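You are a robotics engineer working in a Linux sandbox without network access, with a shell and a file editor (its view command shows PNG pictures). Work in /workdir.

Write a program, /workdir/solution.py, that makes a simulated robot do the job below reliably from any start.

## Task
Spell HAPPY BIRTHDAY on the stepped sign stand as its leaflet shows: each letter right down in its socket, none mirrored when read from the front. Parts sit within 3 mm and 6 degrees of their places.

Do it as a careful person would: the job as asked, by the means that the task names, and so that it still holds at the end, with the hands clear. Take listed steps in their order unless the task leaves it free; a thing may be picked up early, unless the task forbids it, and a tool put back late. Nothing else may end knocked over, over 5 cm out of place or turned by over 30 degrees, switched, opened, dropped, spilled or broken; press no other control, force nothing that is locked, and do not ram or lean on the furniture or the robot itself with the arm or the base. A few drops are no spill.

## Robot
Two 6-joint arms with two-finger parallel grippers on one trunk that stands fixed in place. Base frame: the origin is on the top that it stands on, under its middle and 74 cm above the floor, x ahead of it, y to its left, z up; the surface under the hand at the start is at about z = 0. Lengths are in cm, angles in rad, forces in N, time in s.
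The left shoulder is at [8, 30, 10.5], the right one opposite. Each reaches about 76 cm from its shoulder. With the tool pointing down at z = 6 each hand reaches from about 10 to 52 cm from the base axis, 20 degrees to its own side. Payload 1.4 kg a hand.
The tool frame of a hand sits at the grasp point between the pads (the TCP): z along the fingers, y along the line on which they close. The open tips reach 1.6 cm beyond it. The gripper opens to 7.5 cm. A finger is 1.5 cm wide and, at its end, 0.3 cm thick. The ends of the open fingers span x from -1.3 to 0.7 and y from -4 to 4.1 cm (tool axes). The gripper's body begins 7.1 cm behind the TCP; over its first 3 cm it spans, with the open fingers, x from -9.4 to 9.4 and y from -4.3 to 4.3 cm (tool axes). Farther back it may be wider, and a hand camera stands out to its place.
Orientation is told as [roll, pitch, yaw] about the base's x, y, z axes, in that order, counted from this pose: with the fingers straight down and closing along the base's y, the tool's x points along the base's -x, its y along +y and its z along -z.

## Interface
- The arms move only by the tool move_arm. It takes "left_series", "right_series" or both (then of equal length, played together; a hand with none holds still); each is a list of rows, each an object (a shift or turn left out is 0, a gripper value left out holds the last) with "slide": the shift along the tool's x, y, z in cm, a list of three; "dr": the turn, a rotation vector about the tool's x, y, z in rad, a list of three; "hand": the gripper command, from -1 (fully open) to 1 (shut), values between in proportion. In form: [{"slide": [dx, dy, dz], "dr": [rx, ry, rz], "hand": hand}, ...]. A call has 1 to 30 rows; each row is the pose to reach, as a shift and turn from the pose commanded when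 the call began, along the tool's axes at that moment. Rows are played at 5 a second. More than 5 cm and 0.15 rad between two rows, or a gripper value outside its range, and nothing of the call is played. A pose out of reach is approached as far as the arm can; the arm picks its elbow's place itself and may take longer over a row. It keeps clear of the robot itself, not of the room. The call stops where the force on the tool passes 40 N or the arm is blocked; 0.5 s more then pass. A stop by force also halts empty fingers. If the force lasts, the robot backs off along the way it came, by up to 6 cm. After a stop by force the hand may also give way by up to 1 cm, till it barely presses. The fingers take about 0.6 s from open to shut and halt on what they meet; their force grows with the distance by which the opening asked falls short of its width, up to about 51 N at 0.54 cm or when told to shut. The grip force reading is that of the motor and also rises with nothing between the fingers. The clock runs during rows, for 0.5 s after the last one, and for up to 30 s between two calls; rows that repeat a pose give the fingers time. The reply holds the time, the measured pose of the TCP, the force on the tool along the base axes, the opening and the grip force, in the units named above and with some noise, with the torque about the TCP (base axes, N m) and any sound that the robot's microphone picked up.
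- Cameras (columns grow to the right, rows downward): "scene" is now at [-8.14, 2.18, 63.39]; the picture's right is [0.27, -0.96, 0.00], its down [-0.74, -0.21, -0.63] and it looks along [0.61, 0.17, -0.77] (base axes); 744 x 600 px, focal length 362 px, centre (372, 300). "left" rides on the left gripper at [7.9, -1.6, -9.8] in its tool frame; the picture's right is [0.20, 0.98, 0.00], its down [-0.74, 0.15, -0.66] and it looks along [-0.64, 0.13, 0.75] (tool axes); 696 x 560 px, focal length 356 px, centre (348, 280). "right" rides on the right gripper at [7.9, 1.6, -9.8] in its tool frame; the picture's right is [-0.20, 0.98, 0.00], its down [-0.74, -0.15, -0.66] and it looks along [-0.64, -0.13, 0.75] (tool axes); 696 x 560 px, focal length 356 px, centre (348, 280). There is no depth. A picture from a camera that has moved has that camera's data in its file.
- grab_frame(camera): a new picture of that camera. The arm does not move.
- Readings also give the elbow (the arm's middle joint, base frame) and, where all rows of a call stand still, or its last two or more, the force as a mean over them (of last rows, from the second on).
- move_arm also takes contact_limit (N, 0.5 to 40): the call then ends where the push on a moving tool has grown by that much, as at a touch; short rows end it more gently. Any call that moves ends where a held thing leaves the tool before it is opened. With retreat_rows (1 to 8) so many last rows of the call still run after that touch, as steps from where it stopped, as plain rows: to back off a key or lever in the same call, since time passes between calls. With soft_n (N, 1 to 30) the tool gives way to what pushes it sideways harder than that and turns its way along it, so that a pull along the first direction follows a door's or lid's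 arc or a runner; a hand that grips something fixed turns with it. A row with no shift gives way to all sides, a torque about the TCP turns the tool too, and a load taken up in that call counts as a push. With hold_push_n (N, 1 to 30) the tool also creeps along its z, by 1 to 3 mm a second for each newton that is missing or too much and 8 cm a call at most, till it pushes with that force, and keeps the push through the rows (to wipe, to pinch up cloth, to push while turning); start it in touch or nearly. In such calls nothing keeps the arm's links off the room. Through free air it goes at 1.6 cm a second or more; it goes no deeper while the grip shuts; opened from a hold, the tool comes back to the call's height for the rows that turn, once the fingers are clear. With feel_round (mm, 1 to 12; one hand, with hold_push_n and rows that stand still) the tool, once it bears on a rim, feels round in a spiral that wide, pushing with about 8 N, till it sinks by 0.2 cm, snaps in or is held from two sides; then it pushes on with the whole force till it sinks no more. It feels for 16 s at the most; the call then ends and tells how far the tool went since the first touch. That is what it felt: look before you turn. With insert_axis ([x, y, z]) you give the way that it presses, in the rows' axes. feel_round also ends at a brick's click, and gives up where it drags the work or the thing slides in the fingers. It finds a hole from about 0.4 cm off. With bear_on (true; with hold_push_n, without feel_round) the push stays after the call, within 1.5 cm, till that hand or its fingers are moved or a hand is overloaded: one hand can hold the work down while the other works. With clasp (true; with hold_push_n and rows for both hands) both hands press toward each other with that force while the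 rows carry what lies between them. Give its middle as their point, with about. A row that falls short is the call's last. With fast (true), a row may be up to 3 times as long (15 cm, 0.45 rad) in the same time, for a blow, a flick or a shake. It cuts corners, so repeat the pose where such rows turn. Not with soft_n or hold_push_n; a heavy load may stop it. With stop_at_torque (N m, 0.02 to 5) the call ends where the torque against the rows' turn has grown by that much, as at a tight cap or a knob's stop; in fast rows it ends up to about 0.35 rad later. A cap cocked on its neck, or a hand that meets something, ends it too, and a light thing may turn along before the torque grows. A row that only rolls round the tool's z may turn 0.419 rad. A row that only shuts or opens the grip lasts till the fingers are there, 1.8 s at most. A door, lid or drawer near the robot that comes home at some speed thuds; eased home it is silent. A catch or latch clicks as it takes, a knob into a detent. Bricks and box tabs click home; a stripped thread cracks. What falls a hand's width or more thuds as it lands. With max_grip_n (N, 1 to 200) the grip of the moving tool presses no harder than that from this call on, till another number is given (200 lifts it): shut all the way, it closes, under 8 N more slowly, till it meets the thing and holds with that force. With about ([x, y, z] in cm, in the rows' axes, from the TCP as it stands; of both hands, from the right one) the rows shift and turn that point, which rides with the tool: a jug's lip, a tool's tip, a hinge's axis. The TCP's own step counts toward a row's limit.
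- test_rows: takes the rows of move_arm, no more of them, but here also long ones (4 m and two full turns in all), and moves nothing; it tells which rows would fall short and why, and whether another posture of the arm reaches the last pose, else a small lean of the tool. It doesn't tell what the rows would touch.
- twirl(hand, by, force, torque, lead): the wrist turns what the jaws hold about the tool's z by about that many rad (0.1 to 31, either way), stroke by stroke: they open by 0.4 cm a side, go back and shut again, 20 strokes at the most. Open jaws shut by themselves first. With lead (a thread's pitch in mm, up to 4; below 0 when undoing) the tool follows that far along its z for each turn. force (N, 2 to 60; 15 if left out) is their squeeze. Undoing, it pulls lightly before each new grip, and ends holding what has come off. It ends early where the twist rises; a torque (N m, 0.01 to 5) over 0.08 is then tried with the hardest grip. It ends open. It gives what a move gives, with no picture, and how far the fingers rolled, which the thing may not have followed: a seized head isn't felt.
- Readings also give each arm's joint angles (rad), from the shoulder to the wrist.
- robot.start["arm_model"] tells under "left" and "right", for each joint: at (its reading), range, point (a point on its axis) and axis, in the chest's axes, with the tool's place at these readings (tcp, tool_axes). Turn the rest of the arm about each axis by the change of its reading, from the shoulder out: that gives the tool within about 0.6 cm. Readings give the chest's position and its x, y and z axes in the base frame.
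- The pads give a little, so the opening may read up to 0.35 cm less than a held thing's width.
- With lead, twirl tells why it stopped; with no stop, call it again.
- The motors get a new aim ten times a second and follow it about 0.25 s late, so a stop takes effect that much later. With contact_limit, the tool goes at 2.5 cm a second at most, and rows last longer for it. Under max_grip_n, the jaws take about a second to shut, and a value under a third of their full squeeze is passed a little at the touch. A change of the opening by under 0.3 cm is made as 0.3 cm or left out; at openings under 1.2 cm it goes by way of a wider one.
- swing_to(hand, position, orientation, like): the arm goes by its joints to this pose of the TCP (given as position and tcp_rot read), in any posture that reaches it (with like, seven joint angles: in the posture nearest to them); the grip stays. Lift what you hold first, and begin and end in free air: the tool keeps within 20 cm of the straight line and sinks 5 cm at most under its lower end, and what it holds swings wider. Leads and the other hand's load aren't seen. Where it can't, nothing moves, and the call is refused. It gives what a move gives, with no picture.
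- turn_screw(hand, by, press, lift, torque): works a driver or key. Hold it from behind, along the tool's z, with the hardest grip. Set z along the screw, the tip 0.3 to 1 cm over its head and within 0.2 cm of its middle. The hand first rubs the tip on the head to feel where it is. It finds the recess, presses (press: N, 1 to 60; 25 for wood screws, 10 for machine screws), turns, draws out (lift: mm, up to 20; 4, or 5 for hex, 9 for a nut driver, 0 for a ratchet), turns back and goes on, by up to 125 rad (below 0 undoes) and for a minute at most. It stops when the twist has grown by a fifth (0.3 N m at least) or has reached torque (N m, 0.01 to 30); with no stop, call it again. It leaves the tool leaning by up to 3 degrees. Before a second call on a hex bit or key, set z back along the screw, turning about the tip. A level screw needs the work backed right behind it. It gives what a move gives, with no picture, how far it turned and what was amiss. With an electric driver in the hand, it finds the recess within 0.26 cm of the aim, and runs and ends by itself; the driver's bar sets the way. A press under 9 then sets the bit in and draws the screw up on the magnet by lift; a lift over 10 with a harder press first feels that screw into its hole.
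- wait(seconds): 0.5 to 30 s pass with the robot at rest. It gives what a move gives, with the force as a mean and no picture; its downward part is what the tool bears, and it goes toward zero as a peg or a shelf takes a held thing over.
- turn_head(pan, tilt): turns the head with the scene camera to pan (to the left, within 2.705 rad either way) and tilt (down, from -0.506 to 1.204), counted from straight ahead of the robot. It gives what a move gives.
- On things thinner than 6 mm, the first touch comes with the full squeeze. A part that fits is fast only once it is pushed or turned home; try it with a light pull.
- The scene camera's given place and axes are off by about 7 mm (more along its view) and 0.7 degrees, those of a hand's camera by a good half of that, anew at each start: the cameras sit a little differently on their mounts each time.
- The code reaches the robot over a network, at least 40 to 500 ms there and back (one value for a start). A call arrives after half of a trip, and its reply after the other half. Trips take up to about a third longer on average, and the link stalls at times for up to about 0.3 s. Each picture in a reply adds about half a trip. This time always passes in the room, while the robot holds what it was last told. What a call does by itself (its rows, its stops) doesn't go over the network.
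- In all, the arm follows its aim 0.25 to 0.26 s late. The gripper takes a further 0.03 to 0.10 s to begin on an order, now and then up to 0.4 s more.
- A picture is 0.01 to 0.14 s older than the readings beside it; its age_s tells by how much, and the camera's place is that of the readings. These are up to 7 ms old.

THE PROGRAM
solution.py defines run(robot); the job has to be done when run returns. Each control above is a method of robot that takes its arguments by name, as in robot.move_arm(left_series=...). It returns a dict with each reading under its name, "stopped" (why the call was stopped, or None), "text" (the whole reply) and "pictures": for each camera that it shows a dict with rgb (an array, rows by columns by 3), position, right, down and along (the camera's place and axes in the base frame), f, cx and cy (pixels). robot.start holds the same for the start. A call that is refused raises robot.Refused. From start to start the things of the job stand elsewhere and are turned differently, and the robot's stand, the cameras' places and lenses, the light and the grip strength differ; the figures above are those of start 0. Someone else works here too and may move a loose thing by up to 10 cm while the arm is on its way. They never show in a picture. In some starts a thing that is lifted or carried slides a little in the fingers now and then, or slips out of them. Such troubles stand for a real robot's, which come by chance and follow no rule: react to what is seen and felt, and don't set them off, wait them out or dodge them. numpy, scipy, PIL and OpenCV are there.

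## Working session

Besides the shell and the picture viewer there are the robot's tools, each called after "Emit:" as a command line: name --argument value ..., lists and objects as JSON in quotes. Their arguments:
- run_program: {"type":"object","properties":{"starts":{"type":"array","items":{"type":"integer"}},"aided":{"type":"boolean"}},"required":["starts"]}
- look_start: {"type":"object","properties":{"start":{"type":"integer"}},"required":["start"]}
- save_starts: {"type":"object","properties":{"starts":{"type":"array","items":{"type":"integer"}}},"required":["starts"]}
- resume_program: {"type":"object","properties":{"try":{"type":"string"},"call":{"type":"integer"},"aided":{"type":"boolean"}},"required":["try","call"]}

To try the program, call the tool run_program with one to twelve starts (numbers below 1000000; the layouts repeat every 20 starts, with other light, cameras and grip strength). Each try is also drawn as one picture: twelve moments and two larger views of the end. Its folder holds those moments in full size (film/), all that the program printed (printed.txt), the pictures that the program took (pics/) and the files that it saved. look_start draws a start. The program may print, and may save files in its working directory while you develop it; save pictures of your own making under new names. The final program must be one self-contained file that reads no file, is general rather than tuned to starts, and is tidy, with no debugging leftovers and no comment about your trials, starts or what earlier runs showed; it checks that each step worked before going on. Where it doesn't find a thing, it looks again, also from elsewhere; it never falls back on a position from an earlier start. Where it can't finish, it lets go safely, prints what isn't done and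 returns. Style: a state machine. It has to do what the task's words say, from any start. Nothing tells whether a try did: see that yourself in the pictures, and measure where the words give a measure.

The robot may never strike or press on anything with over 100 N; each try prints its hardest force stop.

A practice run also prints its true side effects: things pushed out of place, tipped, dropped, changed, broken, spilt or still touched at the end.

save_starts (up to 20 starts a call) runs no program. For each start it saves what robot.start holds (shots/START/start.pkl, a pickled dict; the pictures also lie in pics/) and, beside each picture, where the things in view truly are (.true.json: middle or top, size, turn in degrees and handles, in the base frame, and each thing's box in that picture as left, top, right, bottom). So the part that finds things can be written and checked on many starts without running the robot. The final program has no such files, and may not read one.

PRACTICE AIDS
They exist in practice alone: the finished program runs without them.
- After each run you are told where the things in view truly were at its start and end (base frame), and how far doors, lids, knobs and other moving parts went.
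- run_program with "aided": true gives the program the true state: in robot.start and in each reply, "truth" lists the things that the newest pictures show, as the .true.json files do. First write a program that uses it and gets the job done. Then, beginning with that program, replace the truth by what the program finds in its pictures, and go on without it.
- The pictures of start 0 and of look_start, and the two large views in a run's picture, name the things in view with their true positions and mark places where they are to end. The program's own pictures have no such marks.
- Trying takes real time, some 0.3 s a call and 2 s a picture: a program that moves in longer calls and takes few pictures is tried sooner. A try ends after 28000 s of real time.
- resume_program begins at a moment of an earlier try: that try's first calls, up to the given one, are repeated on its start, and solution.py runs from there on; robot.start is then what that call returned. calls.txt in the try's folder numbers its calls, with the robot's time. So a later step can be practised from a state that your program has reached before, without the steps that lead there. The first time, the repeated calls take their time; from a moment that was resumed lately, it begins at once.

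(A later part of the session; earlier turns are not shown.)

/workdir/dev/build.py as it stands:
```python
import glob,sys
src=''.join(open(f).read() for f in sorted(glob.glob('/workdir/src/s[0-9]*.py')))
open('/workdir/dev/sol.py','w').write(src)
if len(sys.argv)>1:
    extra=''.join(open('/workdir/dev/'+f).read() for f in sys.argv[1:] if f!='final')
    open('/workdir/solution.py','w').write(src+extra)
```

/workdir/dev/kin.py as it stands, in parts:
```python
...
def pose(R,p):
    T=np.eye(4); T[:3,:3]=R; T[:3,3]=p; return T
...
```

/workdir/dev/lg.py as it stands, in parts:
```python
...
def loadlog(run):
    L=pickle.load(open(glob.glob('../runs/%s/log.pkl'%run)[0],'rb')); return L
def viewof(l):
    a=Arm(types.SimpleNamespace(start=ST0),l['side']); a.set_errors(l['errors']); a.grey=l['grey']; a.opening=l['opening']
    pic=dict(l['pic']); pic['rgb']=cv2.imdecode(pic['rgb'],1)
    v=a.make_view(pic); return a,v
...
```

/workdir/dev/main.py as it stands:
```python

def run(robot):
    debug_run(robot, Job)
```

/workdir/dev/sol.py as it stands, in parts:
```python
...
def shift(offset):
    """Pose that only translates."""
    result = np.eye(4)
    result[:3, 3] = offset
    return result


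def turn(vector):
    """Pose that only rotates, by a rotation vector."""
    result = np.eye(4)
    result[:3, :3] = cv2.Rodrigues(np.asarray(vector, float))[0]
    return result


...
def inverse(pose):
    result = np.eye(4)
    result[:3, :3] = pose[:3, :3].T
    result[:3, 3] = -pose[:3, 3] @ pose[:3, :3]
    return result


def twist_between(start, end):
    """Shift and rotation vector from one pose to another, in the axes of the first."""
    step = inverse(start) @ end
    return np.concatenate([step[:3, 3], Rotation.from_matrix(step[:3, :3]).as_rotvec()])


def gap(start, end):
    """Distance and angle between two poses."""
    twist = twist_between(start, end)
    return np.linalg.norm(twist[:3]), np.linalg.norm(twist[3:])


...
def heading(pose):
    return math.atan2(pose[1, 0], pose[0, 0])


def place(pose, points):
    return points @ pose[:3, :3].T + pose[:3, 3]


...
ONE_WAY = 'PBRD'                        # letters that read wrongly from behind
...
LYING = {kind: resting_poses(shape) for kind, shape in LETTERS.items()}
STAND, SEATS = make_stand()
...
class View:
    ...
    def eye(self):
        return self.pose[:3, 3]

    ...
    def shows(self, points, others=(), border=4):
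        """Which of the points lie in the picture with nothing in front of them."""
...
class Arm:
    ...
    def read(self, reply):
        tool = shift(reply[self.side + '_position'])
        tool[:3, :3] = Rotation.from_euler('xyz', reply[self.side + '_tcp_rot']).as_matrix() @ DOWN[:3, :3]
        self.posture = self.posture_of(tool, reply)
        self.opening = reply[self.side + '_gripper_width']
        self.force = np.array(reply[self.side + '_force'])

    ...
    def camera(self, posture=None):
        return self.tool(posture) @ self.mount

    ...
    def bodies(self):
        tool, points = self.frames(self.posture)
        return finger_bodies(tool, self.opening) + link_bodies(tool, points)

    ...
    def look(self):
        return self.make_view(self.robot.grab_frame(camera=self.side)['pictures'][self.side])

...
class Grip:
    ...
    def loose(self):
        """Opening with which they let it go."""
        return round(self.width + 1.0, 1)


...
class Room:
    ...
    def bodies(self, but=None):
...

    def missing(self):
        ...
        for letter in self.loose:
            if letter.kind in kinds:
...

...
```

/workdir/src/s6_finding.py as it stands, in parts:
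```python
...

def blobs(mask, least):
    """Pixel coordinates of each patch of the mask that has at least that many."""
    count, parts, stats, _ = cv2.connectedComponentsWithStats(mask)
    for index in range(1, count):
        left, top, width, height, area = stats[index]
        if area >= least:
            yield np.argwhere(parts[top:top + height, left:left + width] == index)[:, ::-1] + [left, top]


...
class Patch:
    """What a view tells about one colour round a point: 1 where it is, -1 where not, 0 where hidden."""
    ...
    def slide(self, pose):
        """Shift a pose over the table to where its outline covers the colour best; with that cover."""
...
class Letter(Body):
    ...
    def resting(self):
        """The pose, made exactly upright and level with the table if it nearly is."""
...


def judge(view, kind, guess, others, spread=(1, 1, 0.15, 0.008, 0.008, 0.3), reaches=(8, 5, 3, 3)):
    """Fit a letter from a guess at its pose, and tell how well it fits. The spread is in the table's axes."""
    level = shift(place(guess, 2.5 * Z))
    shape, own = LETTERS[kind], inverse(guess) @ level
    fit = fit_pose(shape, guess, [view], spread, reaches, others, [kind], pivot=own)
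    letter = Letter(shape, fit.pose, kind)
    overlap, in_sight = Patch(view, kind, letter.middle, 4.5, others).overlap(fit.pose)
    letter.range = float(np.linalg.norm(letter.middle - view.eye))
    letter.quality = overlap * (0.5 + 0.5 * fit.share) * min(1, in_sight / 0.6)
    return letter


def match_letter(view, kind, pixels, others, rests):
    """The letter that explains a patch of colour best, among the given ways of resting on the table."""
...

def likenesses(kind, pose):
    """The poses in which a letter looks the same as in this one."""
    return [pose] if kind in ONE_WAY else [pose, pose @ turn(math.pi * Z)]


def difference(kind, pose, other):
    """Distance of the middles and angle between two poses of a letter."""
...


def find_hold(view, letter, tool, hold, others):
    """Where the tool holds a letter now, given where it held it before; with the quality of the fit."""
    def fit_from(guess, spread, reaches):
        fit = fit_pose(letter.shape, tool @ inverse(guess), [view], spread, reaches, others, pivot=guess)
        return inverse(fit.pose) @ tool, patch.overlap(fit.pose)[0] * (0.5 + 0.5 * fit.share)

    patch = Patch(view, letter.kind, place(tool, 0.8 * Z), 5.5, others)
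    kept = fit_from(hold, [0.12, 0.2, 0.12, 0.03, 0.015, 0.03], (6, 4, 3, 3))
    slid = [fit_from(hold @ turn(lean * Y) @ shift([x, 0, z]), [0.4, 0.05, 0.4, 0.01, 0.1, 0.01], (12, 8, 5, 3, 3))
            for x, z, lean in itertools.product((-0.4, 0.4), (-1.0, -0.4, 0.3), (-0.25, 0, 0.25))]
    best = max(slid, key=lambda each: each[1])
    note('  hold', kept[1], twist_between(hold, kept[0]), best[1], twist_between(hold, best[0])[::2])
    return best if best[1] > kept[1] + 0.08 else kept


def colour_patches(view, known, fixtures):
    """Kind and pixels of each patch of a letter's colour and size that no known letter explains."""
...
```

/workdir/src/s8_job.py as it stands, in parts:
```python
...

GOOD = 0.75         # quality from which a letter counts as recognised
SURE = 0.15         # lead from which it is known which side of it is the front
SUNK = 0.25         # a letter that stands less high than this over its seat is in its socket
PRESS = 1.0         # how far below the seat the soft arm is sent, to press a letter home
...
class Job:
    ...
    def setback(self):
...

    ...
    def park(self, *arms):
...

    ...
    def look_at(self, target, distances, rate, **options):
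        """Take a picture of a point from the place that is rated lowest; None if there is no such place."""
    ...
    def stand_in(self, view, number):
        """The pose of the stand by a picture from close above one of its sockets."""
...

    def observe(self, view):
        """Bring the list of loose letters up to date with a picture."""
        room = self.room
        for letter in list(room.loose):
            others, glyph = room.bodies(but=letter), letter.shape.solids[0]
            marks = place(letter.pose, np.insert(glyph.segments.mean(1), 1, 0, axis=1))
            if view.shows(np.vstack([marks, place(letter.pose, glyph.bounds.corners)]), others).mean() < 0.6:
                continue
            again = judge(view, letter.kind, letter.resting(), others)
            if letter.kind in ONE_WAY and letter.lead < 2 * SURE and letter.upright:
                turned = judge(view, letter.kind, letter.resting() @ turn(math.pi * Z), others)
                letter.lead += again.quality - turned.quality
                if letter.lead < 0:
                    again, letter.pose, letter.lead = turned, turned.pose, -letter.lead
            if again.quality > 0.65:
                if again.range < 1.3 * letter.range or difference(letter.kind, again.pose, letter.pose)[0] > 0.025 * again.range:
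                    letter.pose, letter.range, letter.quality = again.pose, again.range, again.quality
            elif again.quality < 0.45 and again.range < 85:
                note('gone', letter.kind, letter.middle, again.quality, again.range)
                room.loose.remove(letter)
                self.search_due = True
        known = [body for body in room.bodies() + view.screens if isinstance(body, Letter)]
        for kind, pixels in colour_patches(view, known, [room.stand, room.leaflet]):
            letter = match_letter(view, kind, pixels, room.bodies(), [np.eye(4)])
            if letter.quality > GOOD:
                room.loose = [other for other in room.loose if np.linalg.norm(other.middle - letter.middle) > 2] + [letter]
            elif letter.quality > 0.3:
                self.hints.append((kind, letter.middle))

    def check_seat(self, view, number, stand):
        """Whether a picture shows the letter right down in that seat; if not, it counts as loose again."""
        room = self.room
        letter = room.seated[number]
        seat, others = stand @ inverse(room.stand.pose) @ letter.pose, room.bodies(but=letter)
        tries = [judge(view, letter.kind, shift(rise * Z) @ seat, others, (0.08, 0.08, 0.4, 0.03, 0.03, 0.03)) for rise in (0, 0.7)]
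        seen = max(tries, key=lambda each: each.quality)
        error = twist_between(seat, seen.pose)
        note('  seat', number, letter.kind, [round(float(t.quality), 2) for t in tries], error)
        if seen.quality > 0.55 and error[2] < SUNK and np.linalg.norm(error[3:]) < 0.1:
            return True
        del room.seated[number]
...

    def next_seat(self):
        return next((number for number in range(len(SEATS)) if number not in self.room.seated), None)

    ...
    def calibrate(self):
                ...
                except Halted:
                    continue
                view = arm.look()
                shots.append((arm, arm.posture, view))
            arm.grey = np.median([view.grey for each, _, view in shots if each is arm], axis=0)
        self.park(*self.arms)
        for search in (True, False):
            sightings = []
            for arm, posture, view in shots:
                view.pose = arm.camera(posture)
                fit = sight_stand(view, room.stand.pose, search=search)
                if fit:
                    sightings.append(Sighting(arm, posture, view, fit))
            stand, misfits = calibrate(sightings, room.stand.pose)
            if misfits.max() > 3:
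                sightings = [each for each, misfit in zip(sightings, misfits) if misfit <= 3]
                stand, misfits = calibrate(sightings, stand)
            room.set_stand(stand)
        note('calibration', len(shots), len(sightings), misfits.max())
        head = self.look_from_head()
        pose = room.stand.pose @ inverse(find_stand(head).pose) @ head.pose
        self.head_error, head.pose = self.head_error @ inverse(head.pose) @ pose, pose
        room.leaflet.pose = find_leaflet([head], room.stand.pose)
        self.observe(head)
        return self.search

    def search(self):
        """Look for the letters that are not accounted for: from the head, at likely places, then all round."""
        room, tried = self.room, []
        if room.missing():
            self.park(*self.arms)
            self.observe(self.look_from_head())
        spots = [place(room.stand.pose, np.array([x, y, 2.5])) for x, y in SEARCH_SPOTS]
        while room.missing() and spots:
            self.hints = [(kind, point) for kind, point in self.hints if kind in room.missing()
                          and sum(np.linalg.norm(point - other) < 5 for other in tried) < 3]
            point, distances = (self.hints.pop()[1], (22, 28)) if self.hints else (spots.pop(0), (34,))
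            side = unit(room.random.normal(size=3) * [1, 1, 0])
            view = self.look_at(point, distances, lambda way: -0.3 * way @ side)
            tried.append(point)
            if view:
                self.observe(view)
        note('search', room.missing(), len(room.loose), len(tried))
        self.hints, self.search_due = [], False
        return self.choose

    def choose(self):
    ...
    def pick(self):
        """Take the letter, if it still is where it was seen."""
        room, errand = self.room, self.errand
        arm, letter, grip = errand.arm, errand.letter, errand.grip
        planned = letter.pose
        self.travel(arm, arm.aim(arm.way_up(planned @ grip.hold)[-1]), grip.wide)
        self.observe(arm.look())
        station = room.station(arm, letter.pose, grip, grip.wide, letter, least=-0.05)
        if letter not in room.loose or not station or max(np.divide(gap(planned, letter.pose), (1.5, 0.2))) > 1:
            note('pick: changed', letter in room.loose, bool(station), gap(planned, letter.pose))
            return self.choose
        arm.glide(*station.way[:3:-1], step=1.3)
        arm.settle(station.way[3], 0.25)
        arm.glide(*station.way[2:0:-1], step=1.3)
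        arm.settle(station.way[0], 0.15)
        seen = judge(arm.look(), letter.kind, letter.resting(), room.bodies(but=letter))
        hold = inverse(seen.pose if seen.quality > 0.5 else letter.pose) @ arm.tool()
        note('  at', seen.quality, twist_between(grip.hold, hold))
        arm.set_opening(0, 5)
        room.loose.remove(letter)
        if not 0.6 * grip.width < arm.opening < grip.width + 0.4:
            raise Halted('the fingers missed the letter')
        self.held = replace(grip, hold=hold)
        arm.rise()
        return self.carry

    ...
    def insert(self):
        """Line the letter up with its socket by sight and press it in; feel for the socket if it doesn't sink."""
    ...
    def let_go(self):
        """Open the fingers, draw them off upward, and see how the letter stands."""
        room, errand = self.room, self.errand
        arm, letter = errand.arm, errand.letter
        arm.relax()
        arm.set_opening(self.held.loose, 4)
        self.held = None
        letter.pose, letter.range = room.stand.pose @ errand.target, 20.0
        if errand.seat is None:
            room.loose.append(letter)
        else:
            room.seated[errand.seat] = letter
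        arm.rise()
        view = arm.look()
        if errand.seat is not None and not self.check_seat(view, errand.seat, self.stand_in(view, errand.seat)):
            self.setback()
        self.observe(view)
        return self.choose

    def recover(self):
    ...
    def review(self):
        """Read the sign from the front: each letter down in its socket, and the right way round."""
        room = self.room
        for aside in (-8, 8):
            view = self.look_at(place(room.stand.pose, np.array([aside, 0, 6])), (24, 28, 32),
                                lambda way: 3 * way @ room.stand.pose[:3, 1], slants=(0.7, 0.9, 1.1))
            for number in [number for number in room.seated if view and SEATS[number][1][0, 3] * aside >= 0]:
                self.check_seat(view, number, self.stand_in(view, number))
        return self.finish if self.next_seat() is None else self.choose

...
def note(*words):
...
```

```bash
cd /workdir/runs/012_start3; ls . film | head -50; cat printed.txt; cat ../../dev/off.py ../../dev/t13.py ../../dev/t14.py ../../dev/t15.py
```

```text
.:
calls.txt
film
film.png
log.pkl
pics
printed.txt
solution.py

film:
00_0s.png
01_41s.png
02_66s.png
03_105s.png
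04_148s.png
05_192s.png
06_279s.png
07_349s.png
08_480s.png
09_662s.png
10_736s.png
11_792s.png
[20] STOP move_arm None [('left hand out of reach, approached as far as the arm can', "row 17 (row 17: the arm can't take that pose from this posture; short by 1.5 cm and 0.07 rad)")]
[46] calibration 15 15 0.929
[84] gone D [35.618 30.731  2.524] 0.427 44.148
[84] search [] 13 12
[84] errand 0 H left 12 0 0.208 0.953
[99]   at 0.716 [ 0.212 -0.257 -0.178  0.     0.001  0.005]
[103]   hold 0.692 [0.019 0.142 0.094 0.017 0.002 0.01 ] 0.638 [ 0.736 -0.66  -0.201]
[106]   hold 0.751 [-0.01   0.012  0.033 -0.015 -0.001  0.003] 0.766 [-0.09  -0.034  0.1  ]
[109]   push [-0.029  0.018  1.199 -0.003  0.001  0.002] [-0.095  0.001  0.583 -0.021  0.009  0.007]
[111] STOP move_arm stopped in row 5 (left hand): it sank and bears again, or is held from two sides; the commanded pose is now the measured one []
[111]   felt [-0.402 -0.064 -0.07  -0.06   0.034  0.016]
[115]   seat 0 H [0.83, 0.56] [ 0.022 -0.026  0.062 -0.003 -0.001  0.   ]
[115] errand 1 A left 10 1 0.567 0.934
[124]   at 0.686 [ 0.041 -0.002 -0.047  0.001  0.001  0.052]
[128]   hold 0.798 [ 0.115 -0.089 -0.006  0.018  0.006  0.011] 0.765 [ 0.049 -0.002  0.044]
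[131]   hold 0.762 [ 0.075 -0.     0.044  0.009  0.    -0.001] 0.773 [ 0.229 -0.104 -0.042]
[135]   push [ 0.031  0.017  1.117  0.    -0.001  0.   ] [-0.176 -0.162  0.515 -0.017  0.015  0.006]
[137] STOP move_arm stopped in row 5 (left hand): it sank and bears again, or is held from two sides; the commanded pose is now the measured one []
[137]   felt [-0.345 -0.134 -0.01  -0.025  0.024  0.034]
[141]   seat 1 A [0.65, 0.51] [-0.002 -0.033  0.061 -0.01  -0.003  0.   ]
[141] errand 2 P left 4 2 0.456 0.494
[151]   at 0.79 [ 0.148 -0.149 -0.259  0.047  0.004  0.115]
[156]   hold 0.66 [-0.039  0.002  0.012 -0.01   0.002 -0.009] 0.683 [-0.23   0.158  0.094]
[160]   hold 0.561 [-0.042  0.014  0.005 -0.013 -0.     0.002] 0.657 [-0.278 -0.439 -0.004]
[166]   push [ 0.004 -0.048  0.772 -0.005  0.002 -0.   ] [ 0.08  -0.038  0.077  0.014 -0.01   0.   ]
[170]   seat 2 P [0.86, 0.63] [-0.002  0.012  0.036  0.006  0.004 -0.008]
[170] errand 3 P right 12 3 0.373 0.333
[183]   at 0.633 [ 0.153  0.143  0.088  0.001 -0.001 -0.007]
[187]   hold 0.682 [-0.033 -0.046  0.089  0.014 -0.004  0.012] 0.71 [-0.133  0.303 -0.002]
[191]   hold 0.721 [-0.031 -0.012  0.099 -0.    -0.004 -0.004] 0.759 [-0.162  0.341  0.03 ]
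[197]   push [ 0.134 -0.163  0.824 -0.007 -0.003  0.001] [ 0.035 -0.287  0.803  0.01   0.014 -0.   ]
[199] STOP move_arm stopped in row 5 (right hand): it sank and bears again, or is held from two sides; the commanded pose is now the measured one []
[199]   felt [-0.139 -0.006  0.045  0.024  0.042 -0.005]
[203]   seat 3 P [0.7, 0.67] [ 0.01   0.005  0.141 -0.005 -0.001  0.003]
[203] errand 4 Y left 4 4 0.621 0.945
[217]   at 0.743 [-0.046 -0.045  0.131 -0.005  0.002  0.001]
[224]   hold 0.685 [-0.002  0.002  0.015 -0.007  0.005  0.002] 0.683 [-0.079  0.129  0.024]
[228]   hold 0.684 [ 0.004 -0.008 -0.001  0.002  0.001  0.006] 0.717 [ 0.063 -0.254 -0.009]
[234]   push [-0.203 -0.177  0.888 -0.005  0.009 -0.004] [-0.19  -0.184  0.729  0.014 -0.009 -0.003]
[236] STOP move_arm stopped in row 5 (left hand): it sank and bears again, or is held from two sides; the commanded pose is now the measured one []
[236]   felt [ 0.187  0.083 -0.024  0.021 -0.021  0.004]
[240]   seat 4 Y [0.86, 0.5] [ 0.     0.032  0.05   0.004 -0.001  0.001]
[240] errand 5 B left 5 5 0.318 0.51
[253]   at 0.602 [ 0.1   -0.166 -0.13  -0.008 -0.001 -0.019]
[259]   hold 0.734 [-0.123  0.086 -0.063 -0.002 -0.003  0.013] 0.743 [-0.07  -0.199  0.002]
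[259] gone D [20.026 16.417  2.668] 0.373 26.168
[263]   hold 0.763 [-0.007 -0.008  0.031  0.003 -0.003  0.01 ] 0.771 [-0.038  0.107 -0.004]
[269]   push [ 0.007 -0.03   1.122 -0.001 -0.001  0.   ] [ 0.274  0.082 -0.201  0.011 -0.01  -0.002]
[273]   seat 5 B [0.83, 0.52] [-0.035 -0.009  0.027 -0.     0.009  0.011]
[273] search [] 7 0
[273] errand 6 I left 16 6 0.941 0.264
[275] gone I [35.84  32.28   2.549] 0.076 20.12
[275] pick: changed False False (np.float64(0.0), np.float64(0.0))
[275] search [] 7 0
[275] errand 6 I left 16 6 0.941 0.98
[283]   at 0.848 [ 0.211 -0.028 -0.022 -0.     0.002  0.043]
[288]   hold 0.701 [-0.037 -0.068  0.018 -0.009 -0.002 -0.022] 0.789 [-0.304  0.456  0.012]
[292]   hold 0.703 [-0.015  0.004  0.003  0.001 -0.002 -0.008] 0.698 [ 0.176 -0.17   0.042]
[298]   push [-0.072 -0.012  1.156 -0.001  0.002 -0.002] [-0.033  0.135  0.619  0.012 -0.004  0.001]
[300] STOP move_arm stopped in row 5 (left hand): it sank and bears again, or is held from two sides; the commanded pose is now the measured one []
[300]   felt [-0.112  0.081  0.101  0.014 -0.003  0.017]
[304]   seat 6 I [0.93, 0.94] [ 0.012  0.015  0.19   0.009 -0.013 -0.016]
[304] errand 7 R left 16 7 0.941 0.34
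[313]   at 0.7 [ 0.148 -0.019  0.015  0.     0.004  0.045]
[318]   hold 0.819 [-0.001 -0.078  0.029 -0.009 -0.001 -0.02 ] 0.804 [-0.179  0.273  0.02 ]
[322]   hold 0.701 [ 0.007  0.005 -0.001 -0.001  0.    -0.009] 0.706 [ 0.079 -0.187  0.002]
[328]   push [ 0.007  0.048  1.152  0.     0.    -0.003] [ 0.119  0.17   0.449  0.012 -0.009 -0.003]
[330]   felt [ 0.167  0.161 -0.242  0.017 -0.005 -0.001]
[334]   seat 7 R [0.49, 0.43] [-0.005  0.055  0.015  0.01   0.002 -0.005]
[340] search [] 6 0
[340] halted in choose no way to bring the letter to its seat
[340] halted in choose no way to bring the letter to its seat
[340] halted in choose no way to bring the letter to its seat
[340] halted in choose no way to bring the letter to its seat
[340] halted in choose no way to bring the letter to its seat
[340] halted in choose no way to bring the letter to its seat
not done
calls 340 pictures 67 cpu 35
import pickle,glob,types,sys
from sol import *
import sol
np.set_printoptions(precision=3,suppress=True,linewidth=200)
def tpose(t): return on_table(*t['centre'][:2],math.radians(t['yaw']))
def load(s):
    L=pickle.load(open('../runs/007_start%d/log.pkl'%s,'rb')); st=pickle.load(open('../shots/%d/start.pkl'%s,'rb'))
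    rb=types.SimpleNamespace(start=st); return L,{h:Arm(rb,h) for h in SIDES},st
def draw(view,bodies,others=(),gain=140):
    im=np.clip(view.image[:,:,::-1]*gain,0,255).astype(np.uint8).copy(); k=3
    im=cv2.resize(im,None,fx=k,fy=k,interpolation=cv2.INTER_CUBIC)
    for b in bodies:
        oth=[o for o in others if o is not b]
        for col,rim in b.shape.rims.items():
            P=place(b.pose,rim.edges(place(inverse(b.pose),view.eye))[0]); P=P[view.shows(P,[b,*oth])]
            for q in view.project(P): cv2.circle(im,tuple(((q+0.5)*k*16-8).astype(int)),16,(0,0,255),-1,cv2.LINE_AA,4)
        P,uv,n,_=view.find_edges(b,oth,3,None); e=view.edge_errors(b.pose,np.eye(4),P,uv,n)[0]
        for q in view.project(place(b.pose,P))[abs(e)<0.9]: cv2.circle(im,tuple(((q+0.5)*k*16-8).astype(int)),18,(0,255,0),-1,cv2.LINE_AA,4)
    return im
def crop(view,im,P,r,size=300):
    c=(view.project(P)+0.5)*3; s=r*view.focal/view.depth(P)*3*2/size
    return cv2.warpAffine(im,np.array([[s,0,c[0]-s*size/2],[0,s,c[1]-s*size/2]]),(size,size),flags=cv2.WARP_INVERSE_MAP|cv2.INTER_AREA)
if __name__=='__main__':
  import time
  out={}
  for s in (3,10,15):
    L,arms,st=load(s); S=[]; t0=time.time()
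    p=st['pictures']['scene']; v=View(p,table_colour(p['rgb'][250:500,150:600]),from_axes([p['right'],p['down'],p['along']],p['position']))
    f=find_stand(v); stand=on_table(*f.pose[:2,3],heading(f.pose)); tr=[t for t in L[-1]['truth'] if 'stand' in t['name']]
    print(s,'scene',f.hits,f.share,stand[:2,3],math.degrees(heading(stand)),time.time()-t0, tr and (tr[0]['centre'],tr[0]['yaw']))
    n=0
    for l in L:
        if l['tag']==('stand',):
            n+=1
            if n%2: continue
            a=arms[l['cam']]; v=a.make_view(l['pic']); f=sight_stand(v,stand)
            if f: S.append(Sighting(a,a.posture,v,f))
    print(len(S),n//2,time.time()-t0,np.round([x.fit.share for x in S],2))
    stand,mis=calibrate(S,stand); bad=[x for x,m in zip(S,mis) if m>4]; S=[x for x,m in zip(S,mis) if m<=4]; stand,mis=calibrate(S,stand); print(stand[:2,3],math.degrees(heading(stand)),mis.round(1),time.time()-t0)
    for a in arms.values(): print(a.errors[:6]*57,a.errors[6:9],a.errors[9:12]*57,a.errors[12:15],a.errors[15:]*57,find_fingertips([x.view for x in S if x.arm is a]).ravel())
    out[s]=(stand,{h:a.errors for h,a in arms.items()})
  pickle.dump(out,open('cal.pkl','wb'))
from lg import *
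import json
def layout(s):
    T={}
    for f in glob.glob('../shots/%d/pics/*.true.json'%s):
        d=json.load(open(f)); d=d if isinstance(d,list) else d.get('things',d)
        for t in d: T[(t['name'],tuple(t['centre']))]=t
    return list(T.values())
def setup(s):
    arms=[Arm(types.SimpleNamespace(start=ST0),h) for h in SIDES]; room=Room(arms)
    for a in arms: a.posture=a.command=PARKED
    for t in layout(s):
        if t['name']=='birthday sign stand': room.set_stand(tpose(t)); room.leaflet.pose=room.stand.pose@shift(9.2*Y)
        if t['name'].endswith('sign letter'):
            k=t['name'].split()[1].upper(); room.loose.append(Letter(LETTERS[k],tpose(t),k,1,1,20))
    p=pickle.load(open('../shots/%d/start.pkl'%s,'rb'))['pictures']['scene']; v=View(p,table_colour(p['rgb'][250:500,150:600]),from_axes([p['right'],p['down'],p['along']],p['position']))
    v.pose=room.stand.pose@inverse(find_stand(v).pose)@v.pose; room.leaflet.pose=find_leaflet([v],room.stand.pose)
    tr=[t for t in layout(s) if t['name']=='birthday sign leaflet']
    if tr: room.leaflet.pose=tpose(tr[0])@shift(-9.65*Y)
    return arms,room
if __name__=='__main__':
  for s in range(20):
    arms,room=setup(s); out=[]
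    for n,(kind,seat) in enumerate(SEATS):
        best={}
        for a in arms:
            for hold,c in HOLDS:
                tool=room.seat(n)@hold
                if a.aim(tool,0.06) is None or min(room.clearance(a,a.aim(tool),w)[0] for w in (THICKNESS,2.3))<0.1: continue
                r=0
                while r<7 and a.aim(shift((r+.5)*Z)@tool,0.04) is not None: r+=.5
                best[a.side[0]]=max(best.get(a.side[0],0),r)
        out.append('/'.join('%s'%best.get(k,'-') for k in 'lr'))
        room.seated[n]=Letter(LETTERS[kind],room.seat(n),kind,1,1,0)
    print(s,room.stand.pose[:2,3],len(room.loose),' '.join(out).replace('.0',''))
from t13 import *
import time
for s in range(20):
    arms,room=setup(s); out=[]; t0=time.time()
    for n,(kind,seat) in enumerate(SEATS):
        if not any(l.kind==kind for l in room.loose): room.seated[n]=Letter(LETTERS[kind],room.seat(n),kind,1,1,0); out.append(kind+'?'); continue
        for k in range(3):
            E=[e for e in (room.plan(l,n) for l in room.loose if l.kind==kind) if e]
            if not E: out.append(kind+'!!!'); break
            e=min(E,key=lambda e:e.cost); e.letter.pose=room.stand.pose@e.target
            if e.seat is None: out.append('~'+e.arm.side[0]); continue
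            room.loose.remove(e.letter); room.seated[n]=e.letter; e.letter.range=0; out.append('%s%s%.1f'%(kind,e.arm.side[0],e.cost)); break
    print(s,' '.join(out),round(time.time()-t0))
from t13 import *
for s,kind,n in ((1,'D',10),(5,'P',3),(11,'P',3),(12,'H',9),(13,'P',3),(14,'P',3),(16,'P',3),(18,'Y',12)):
    arms,room=setup(s)
    for k in range(n): room.seated[k]=Letter(LETTERS[SEATS[k][0]],room.seat(k),SEATS[k][0],1,1,0)
    for l in room.loose:
        if l.kind==kind:
            near=min(np.linalg.norm(o.middle-l.middle) for o in room.loose if o is not l)
            ways=[(a.side[0],len(a.way_up(l.pose@g.hold))) for a in arms for g in FACE_GRIPS]
            print(s,kind,l.pose[:2,3],round(math.degrees(heading(l.pose))),'stand frame',place(inverse(room.stand.pose),l.middle)[:2],'near %.1f'%near,'pick',len(room.pickups(l,FACE_GRIPS)),'deliv',len(room.deliveries(l,n)),max(w[1] for w in ways))
```

View /workdir/runs/012_start3/film.png

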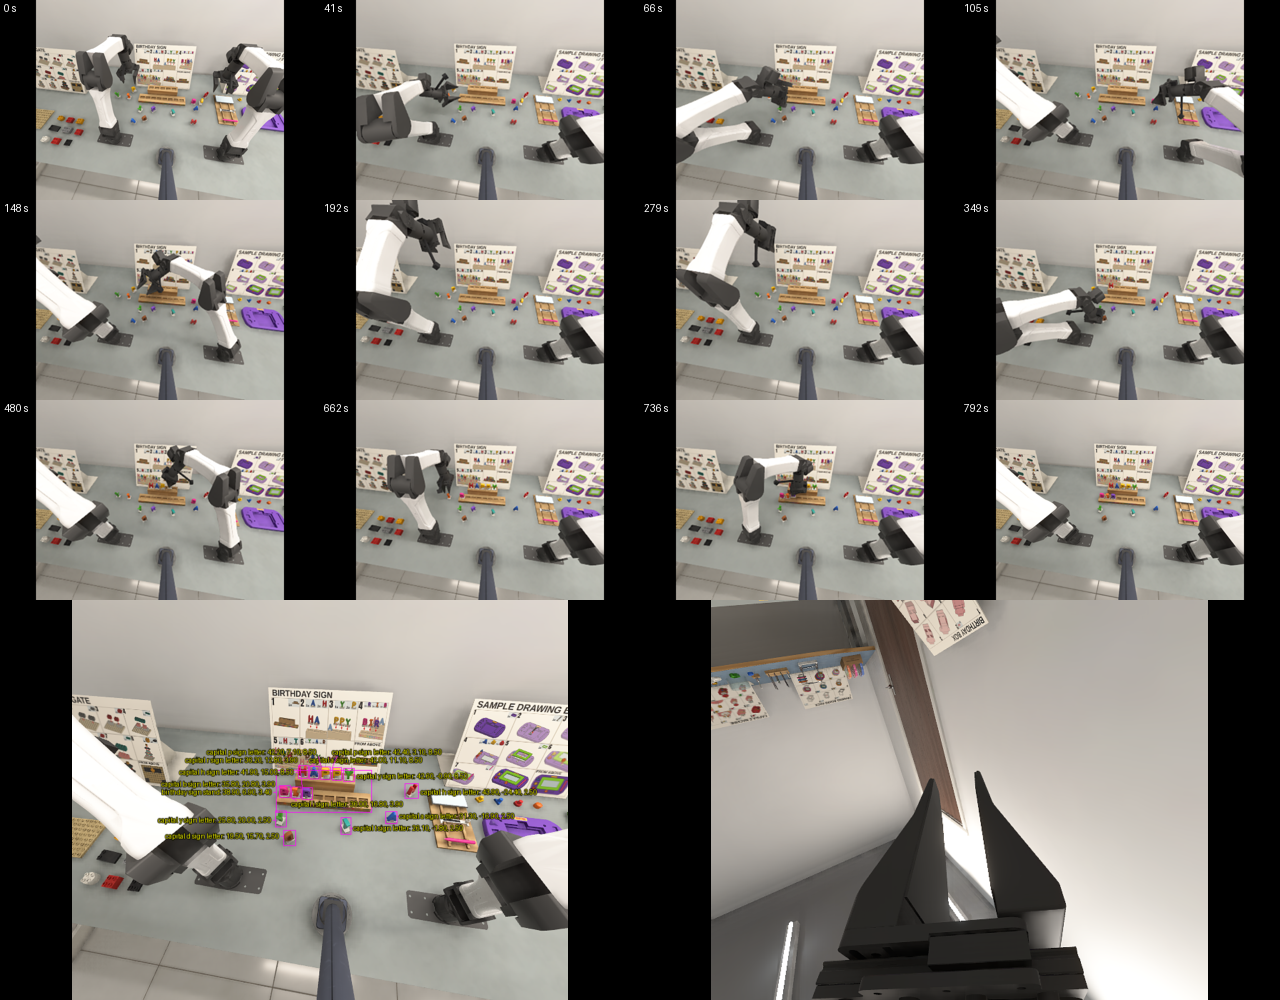

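```bash
cd /workdir/dev; cat > t16.py <<'E'
from lg import *
L=loadlog('012_start3')
ims=[]
for n in (259,275,304,334):
    l=[l for l in L if l['n']==n][0]
    a,v=viewof(l)
    print(n,l['state'],[(k,p[:2,3].round(1),round(math.degrees(heading(p)))) for k,p in l['loose'] if k in 'ID'])
    print([(t['name'],t['centre'],t['yaw']) for t in l['truth'] if ' i ' in t['name'] or ' d ' in t['name']])
    im=cv2.imdecode(l['pic']['rgb'],1)[:,:,::-1].copy()
    ims.append(im)
cv2.imwrite('../view/a.png',np.vstack([np.hstack(ims[:2]),np.hstack(ims[2:])]))
print(l['truth'][0])
E
python t16.py
```

```text
259 carry [('D', array([20. , 16.4]), 128), ('I', array([35.8, 32.3]), 2)]
[('capital i sign letter', [35.2, 30.8, 2.5], -179.0), ('capital d sign letter', [19.5, 15.7, 2.5], 129.0)]
275 pick [('I', array([35.8, 32.3]), 2), ('D', array([20. , 15.5]), 132)]
[('capital i sign letter', [35.2, 30.8, 2.5], -179.0), ('capital d sign letter', [19.5, 15.7, 2.5], 129.0)]
304 let_go [('D', array([20.1, 15.8]), 130)]
[('capital i sign letter', [36.0, 16.8, 3.9], 92.0), ('capital d sign letter', [19.5, 15.7, 2.5], 129.0)]
334 let_go [('D', array([20.1, 15.8]), 130)]
[('capital i sign letter', [36.0, 16.8, 3.9], 92.0), ('capital d sign letter', [19.5, 15.7, 2.5], 129.0)]
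{'name': 'birthday sign stand', 'centre': [38.9, 6.9, 3.4], 'size': [33.2, 11.6, 6.8], 'yaw': -87.0, 'tilt': 0, 'foot_top_z': [0.0, 6.8]}
```

View /workdir/view/a.png

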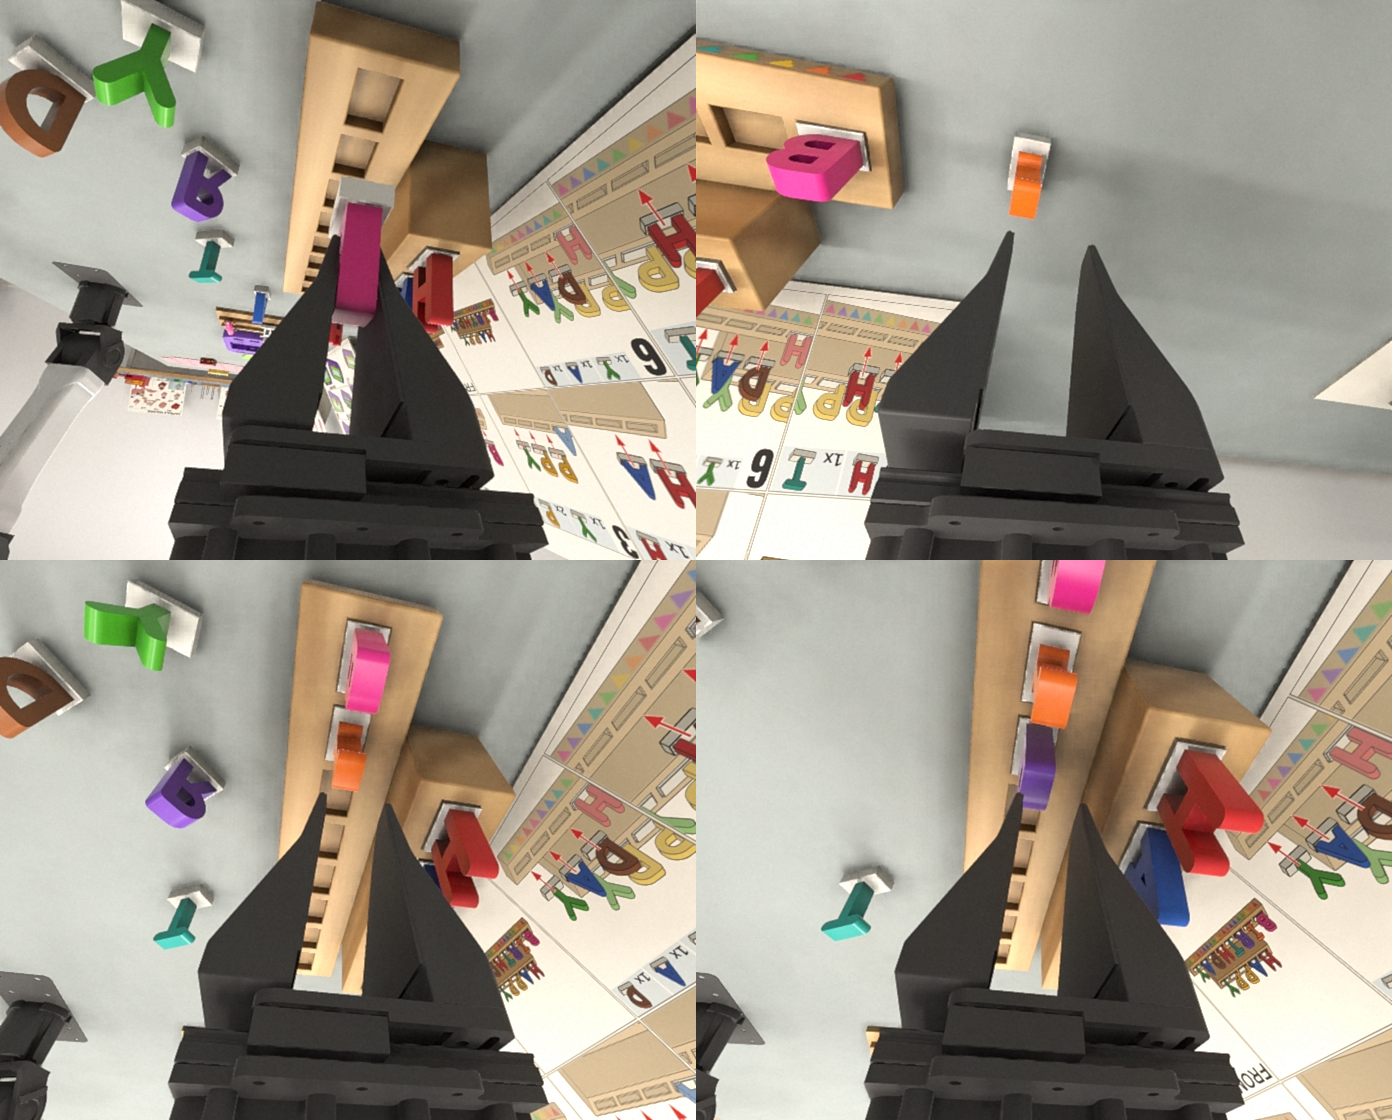

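```bash
cd /workdir; python - <<'E'
import re
p='src/s8_job.py'; s=open(p).read()
old=s[s.index("    def observe(self, view):"):s.index("    def next_seat(self):")]
new='''    def observe(self, view):
        """Bring the list of loose letters up to date with a picture. Returns those that it shows."""
        room, shown, doubted = self.room, [], []
        for letter in list(room.loose):
            others = room.bodies(but=letter)
            if in_sight(view, letter, others):
                again = find_again(view, letter, others)
                if again.quality > FAIR:
                    letter.update(again)
                    shown.append(letter)
                elif again.quality > POOR or again.range > 85:
                    doubted.append(letter)
                else:
                    note('gone', letter.kind, letter.middle, again.quality, again.range)
                    room.loose.remove(letter)
                    self.search_due = True
        known = [body for body in room.bodies() + view.screens if isinstance(body, Letter) and body not in doubted]
        for kind, pixels in colour_patches(view, known, [room.stand, room.leaflet]):
            others = [body for body in room.bodies() if body not in doubted]
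            letter = match_letter(view, kind, pixels, others, [np.eye(4)])
            if letter.range < 45:
                letter = max(letter, match_letter(view, kind, pixels, others, LYING[kind]), key=lambda each: each.quality + 0.03 * each.upright)
            if letter.quality > GOOD:
                note('new', kind, letter.middle, letter.upright, letter.quality, letter.range)
                room.loose = [other for other in room.loose if np.linalg.norm(other.middle - letter.middle) > 2] + [letter]
                shown.append(letter)
            elif letter.quality > 0.3:
                self.hints.append((kind, letter.middle))
        return shown

    def look_at_seat(self, view, number):
        """The letter that was put in a seat as a picture shows it, and whether it is right down and reads right."""
        room = self.room
        letter = room.seated[number]
        seat, others = self.stand_in(view, number) @ inverse(room.stand.pose) @ letter.pose, room.bodies(but=letter)
        tries = [judge(view, letter.kind, shift(rise * Z) @ seat @ turn(yaw * Z), others, (0.08, 0.08, 0.4, 0.03, 0.03, 0.03))
                 for rise, yaw in ((0, 0), (0.7, 0), (0, math.pi * (letter.kind in ONE_WAY)))]
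        seen = max(tries, key=lambda each: each.quality)
        error = twist_between(seat, seen.pose)
        note('  seat', number, letter.kind, [round(float(t.quality), 2) for t in tries], error)
        return seen, seen.quality > FAIR and error[2] < SUNK and np.linalg.norm(error[3:]) < 0.1

    def face_seats(self, numbers):
        """Look at seats from the front; a letter that is not as it should be counts as loose again."""
        room = self.room
        middle = np.mean([room.seated[number].middle for number in numbers], axis=0)
        view = self.look_at(middle, (22, 26, 30), lambda way: 3 * way @ room.stand.pose[:3, 1], slants=(0.7, 0.9, 1.1))
        for number in numbers if view else ():
            seen, right = self.look_at_seat(view, number)
            if not right:
                del room.seated[number]
                self.hints.append((seen.kind, seen.middle))
                if seen.quality > FAIR:
                    seen.lead = 2 * SURE
                    room.loose.append(seen)

'''
s=s.replace(old,new)
s=s.replace('''GOOD = 0.75         # quality from which a letter counts as recognised
SURE = 0.15         # lead from which it is known which side of it is the front
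''','')
s=s.replace('''        self.observe(head)
        return self.search
''','''        for arm, posture, view in shots:
            view.pose = arm.camera(posture)
            self.observe(view)
        return self.search
''')
s=s.replace('''        self.observe(arm.look())
        station = room.station(arm, letter.pose, grip, grip.wide, letter, least=-0.05)
        if letter not in room.loose or not station or max(np.divide(gap(planned, letter.pose), (1.5, 0.2))) > 1:
            note('pick: changed', letter in room.loose, bool(station), gap(planned, letter.pose))
            return self.choose
''','''        if letter not in self.observe(arm.look()):
            note('pick: not shown')
            room.loose = [other for other in room.loose if other is not letter]
            self.hints.append((letter.kind, letter.middle))
            self.search_due = True
            return self.choose
        station = room.station(arm, letter.pose, grip, grip.wide, letter, least=-0.05)
        if not station or max(np.divide(gap(planned, letter.pose), (1.5, 0.2))) > 1:
            note('pick: changed', bool(station), gap(planned, letter.pose))
            return self.choose
''')
s=s.replace('''        if errand.seat is not None and not self.check_seat(view, errand.seat, self.stand_in(view, errand.seat)):
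            self.setback()
        self.observe(view)
        return self.choose
''','''        self.observe(view)
        if errand.seat is not None and not self.look_at_seat(view, errand.seat)[1]:
            self.face_seats([errand.seat])
        return self.choose
''')
old=s[s.index("        for aside in (-8, 8):"):s.index("        return self.finish if")]
s=s.replace(old,'''        for half in (-1, 1):
            self.face_seats([number for number in room.seated if (SEATS[number][1][0, 3] > 0) == (half > 0)])
''')
s=s.replace("        if room.missing():\n            self.park(*self.arms)\n","        if room.missing():\n            self.park(*self.arms)\n")
open(p,'w').write(s)

p='src/s6_finding.py'; s=open(p).read()
s=s.replace('''
def blobs(mask, least):''','''
GOOD, FAIR, POOR = 0.75, 0.58, 0.35     # qualities of fit: enough to recognise a letter, to confirm it, to doubt it
SURE = 0.15                             # lead from which it is known which side of a letter is the front


def blobs(mask, least):''',1)
s=s.replace('''

def judge(view, kind''','''
    def update(self, seen):
        """Take over a new sighting, unless an earlier one from much nearer agrees with it."""
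        length, angle = difference(self.kind, seen.pose, self.pose)
        if seen.range < 1.3 * self.range or length > 0.03 * seen.range or angle > 0.8:
            self.pose, self.range, self.quality = seen.pose, seen.range, seen.quality
        self.lead = seen.lead


def judge(view, kind''',1)
s=s.replace('''def likenesses(kind, pose):''','''def in_sight(view, letter, others):
    """Whether most of a letter should show in the view."""
    glyph = letter.shape.solids[0]
    marks = np.vstack([np.insert(glyph.segments.mean(1), 1, 0, axis=1), glyph.bounds.corners])
    return view.shows(place(letter.pose, marks), others).mean() > 0.65


def find_again(view, letter, others):
    """A known letter where it was, or close by. Doubt about its front is weighed anew."""
    patch = Patch(view, letter.kind, letter.middle, 5.5, others)

    def near(pose):
        return max((judge(view, letter.kind, guess, others) for guess in (pose, patch.slide(pose)[1])),
                   key=lambda each: each.quality)

    seen = near(letter.resting())
    seen.lead = letter.lead
    if letter.kind in ONE_WAY and letter.lead < 2 * SURE and letter.upright:
        turned = near(letter.resting() @ turn(math.pi * Z))
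        lead = letter.lead + seen.quality - turned.quality
        seen = seen if lead >= 0 else turned
        seen.lead = abs(lead)
    return seen


def likenesses(kind, pose):''',1)
s=s.replace("best[1] > kept[1] + 0.08","best[1] > kept[1] + 0.12")
open(p,'w').write(s)
E
cd dev; python build.py dbg.py main.py; python -c "import sol"
```

```text
(no output)
```

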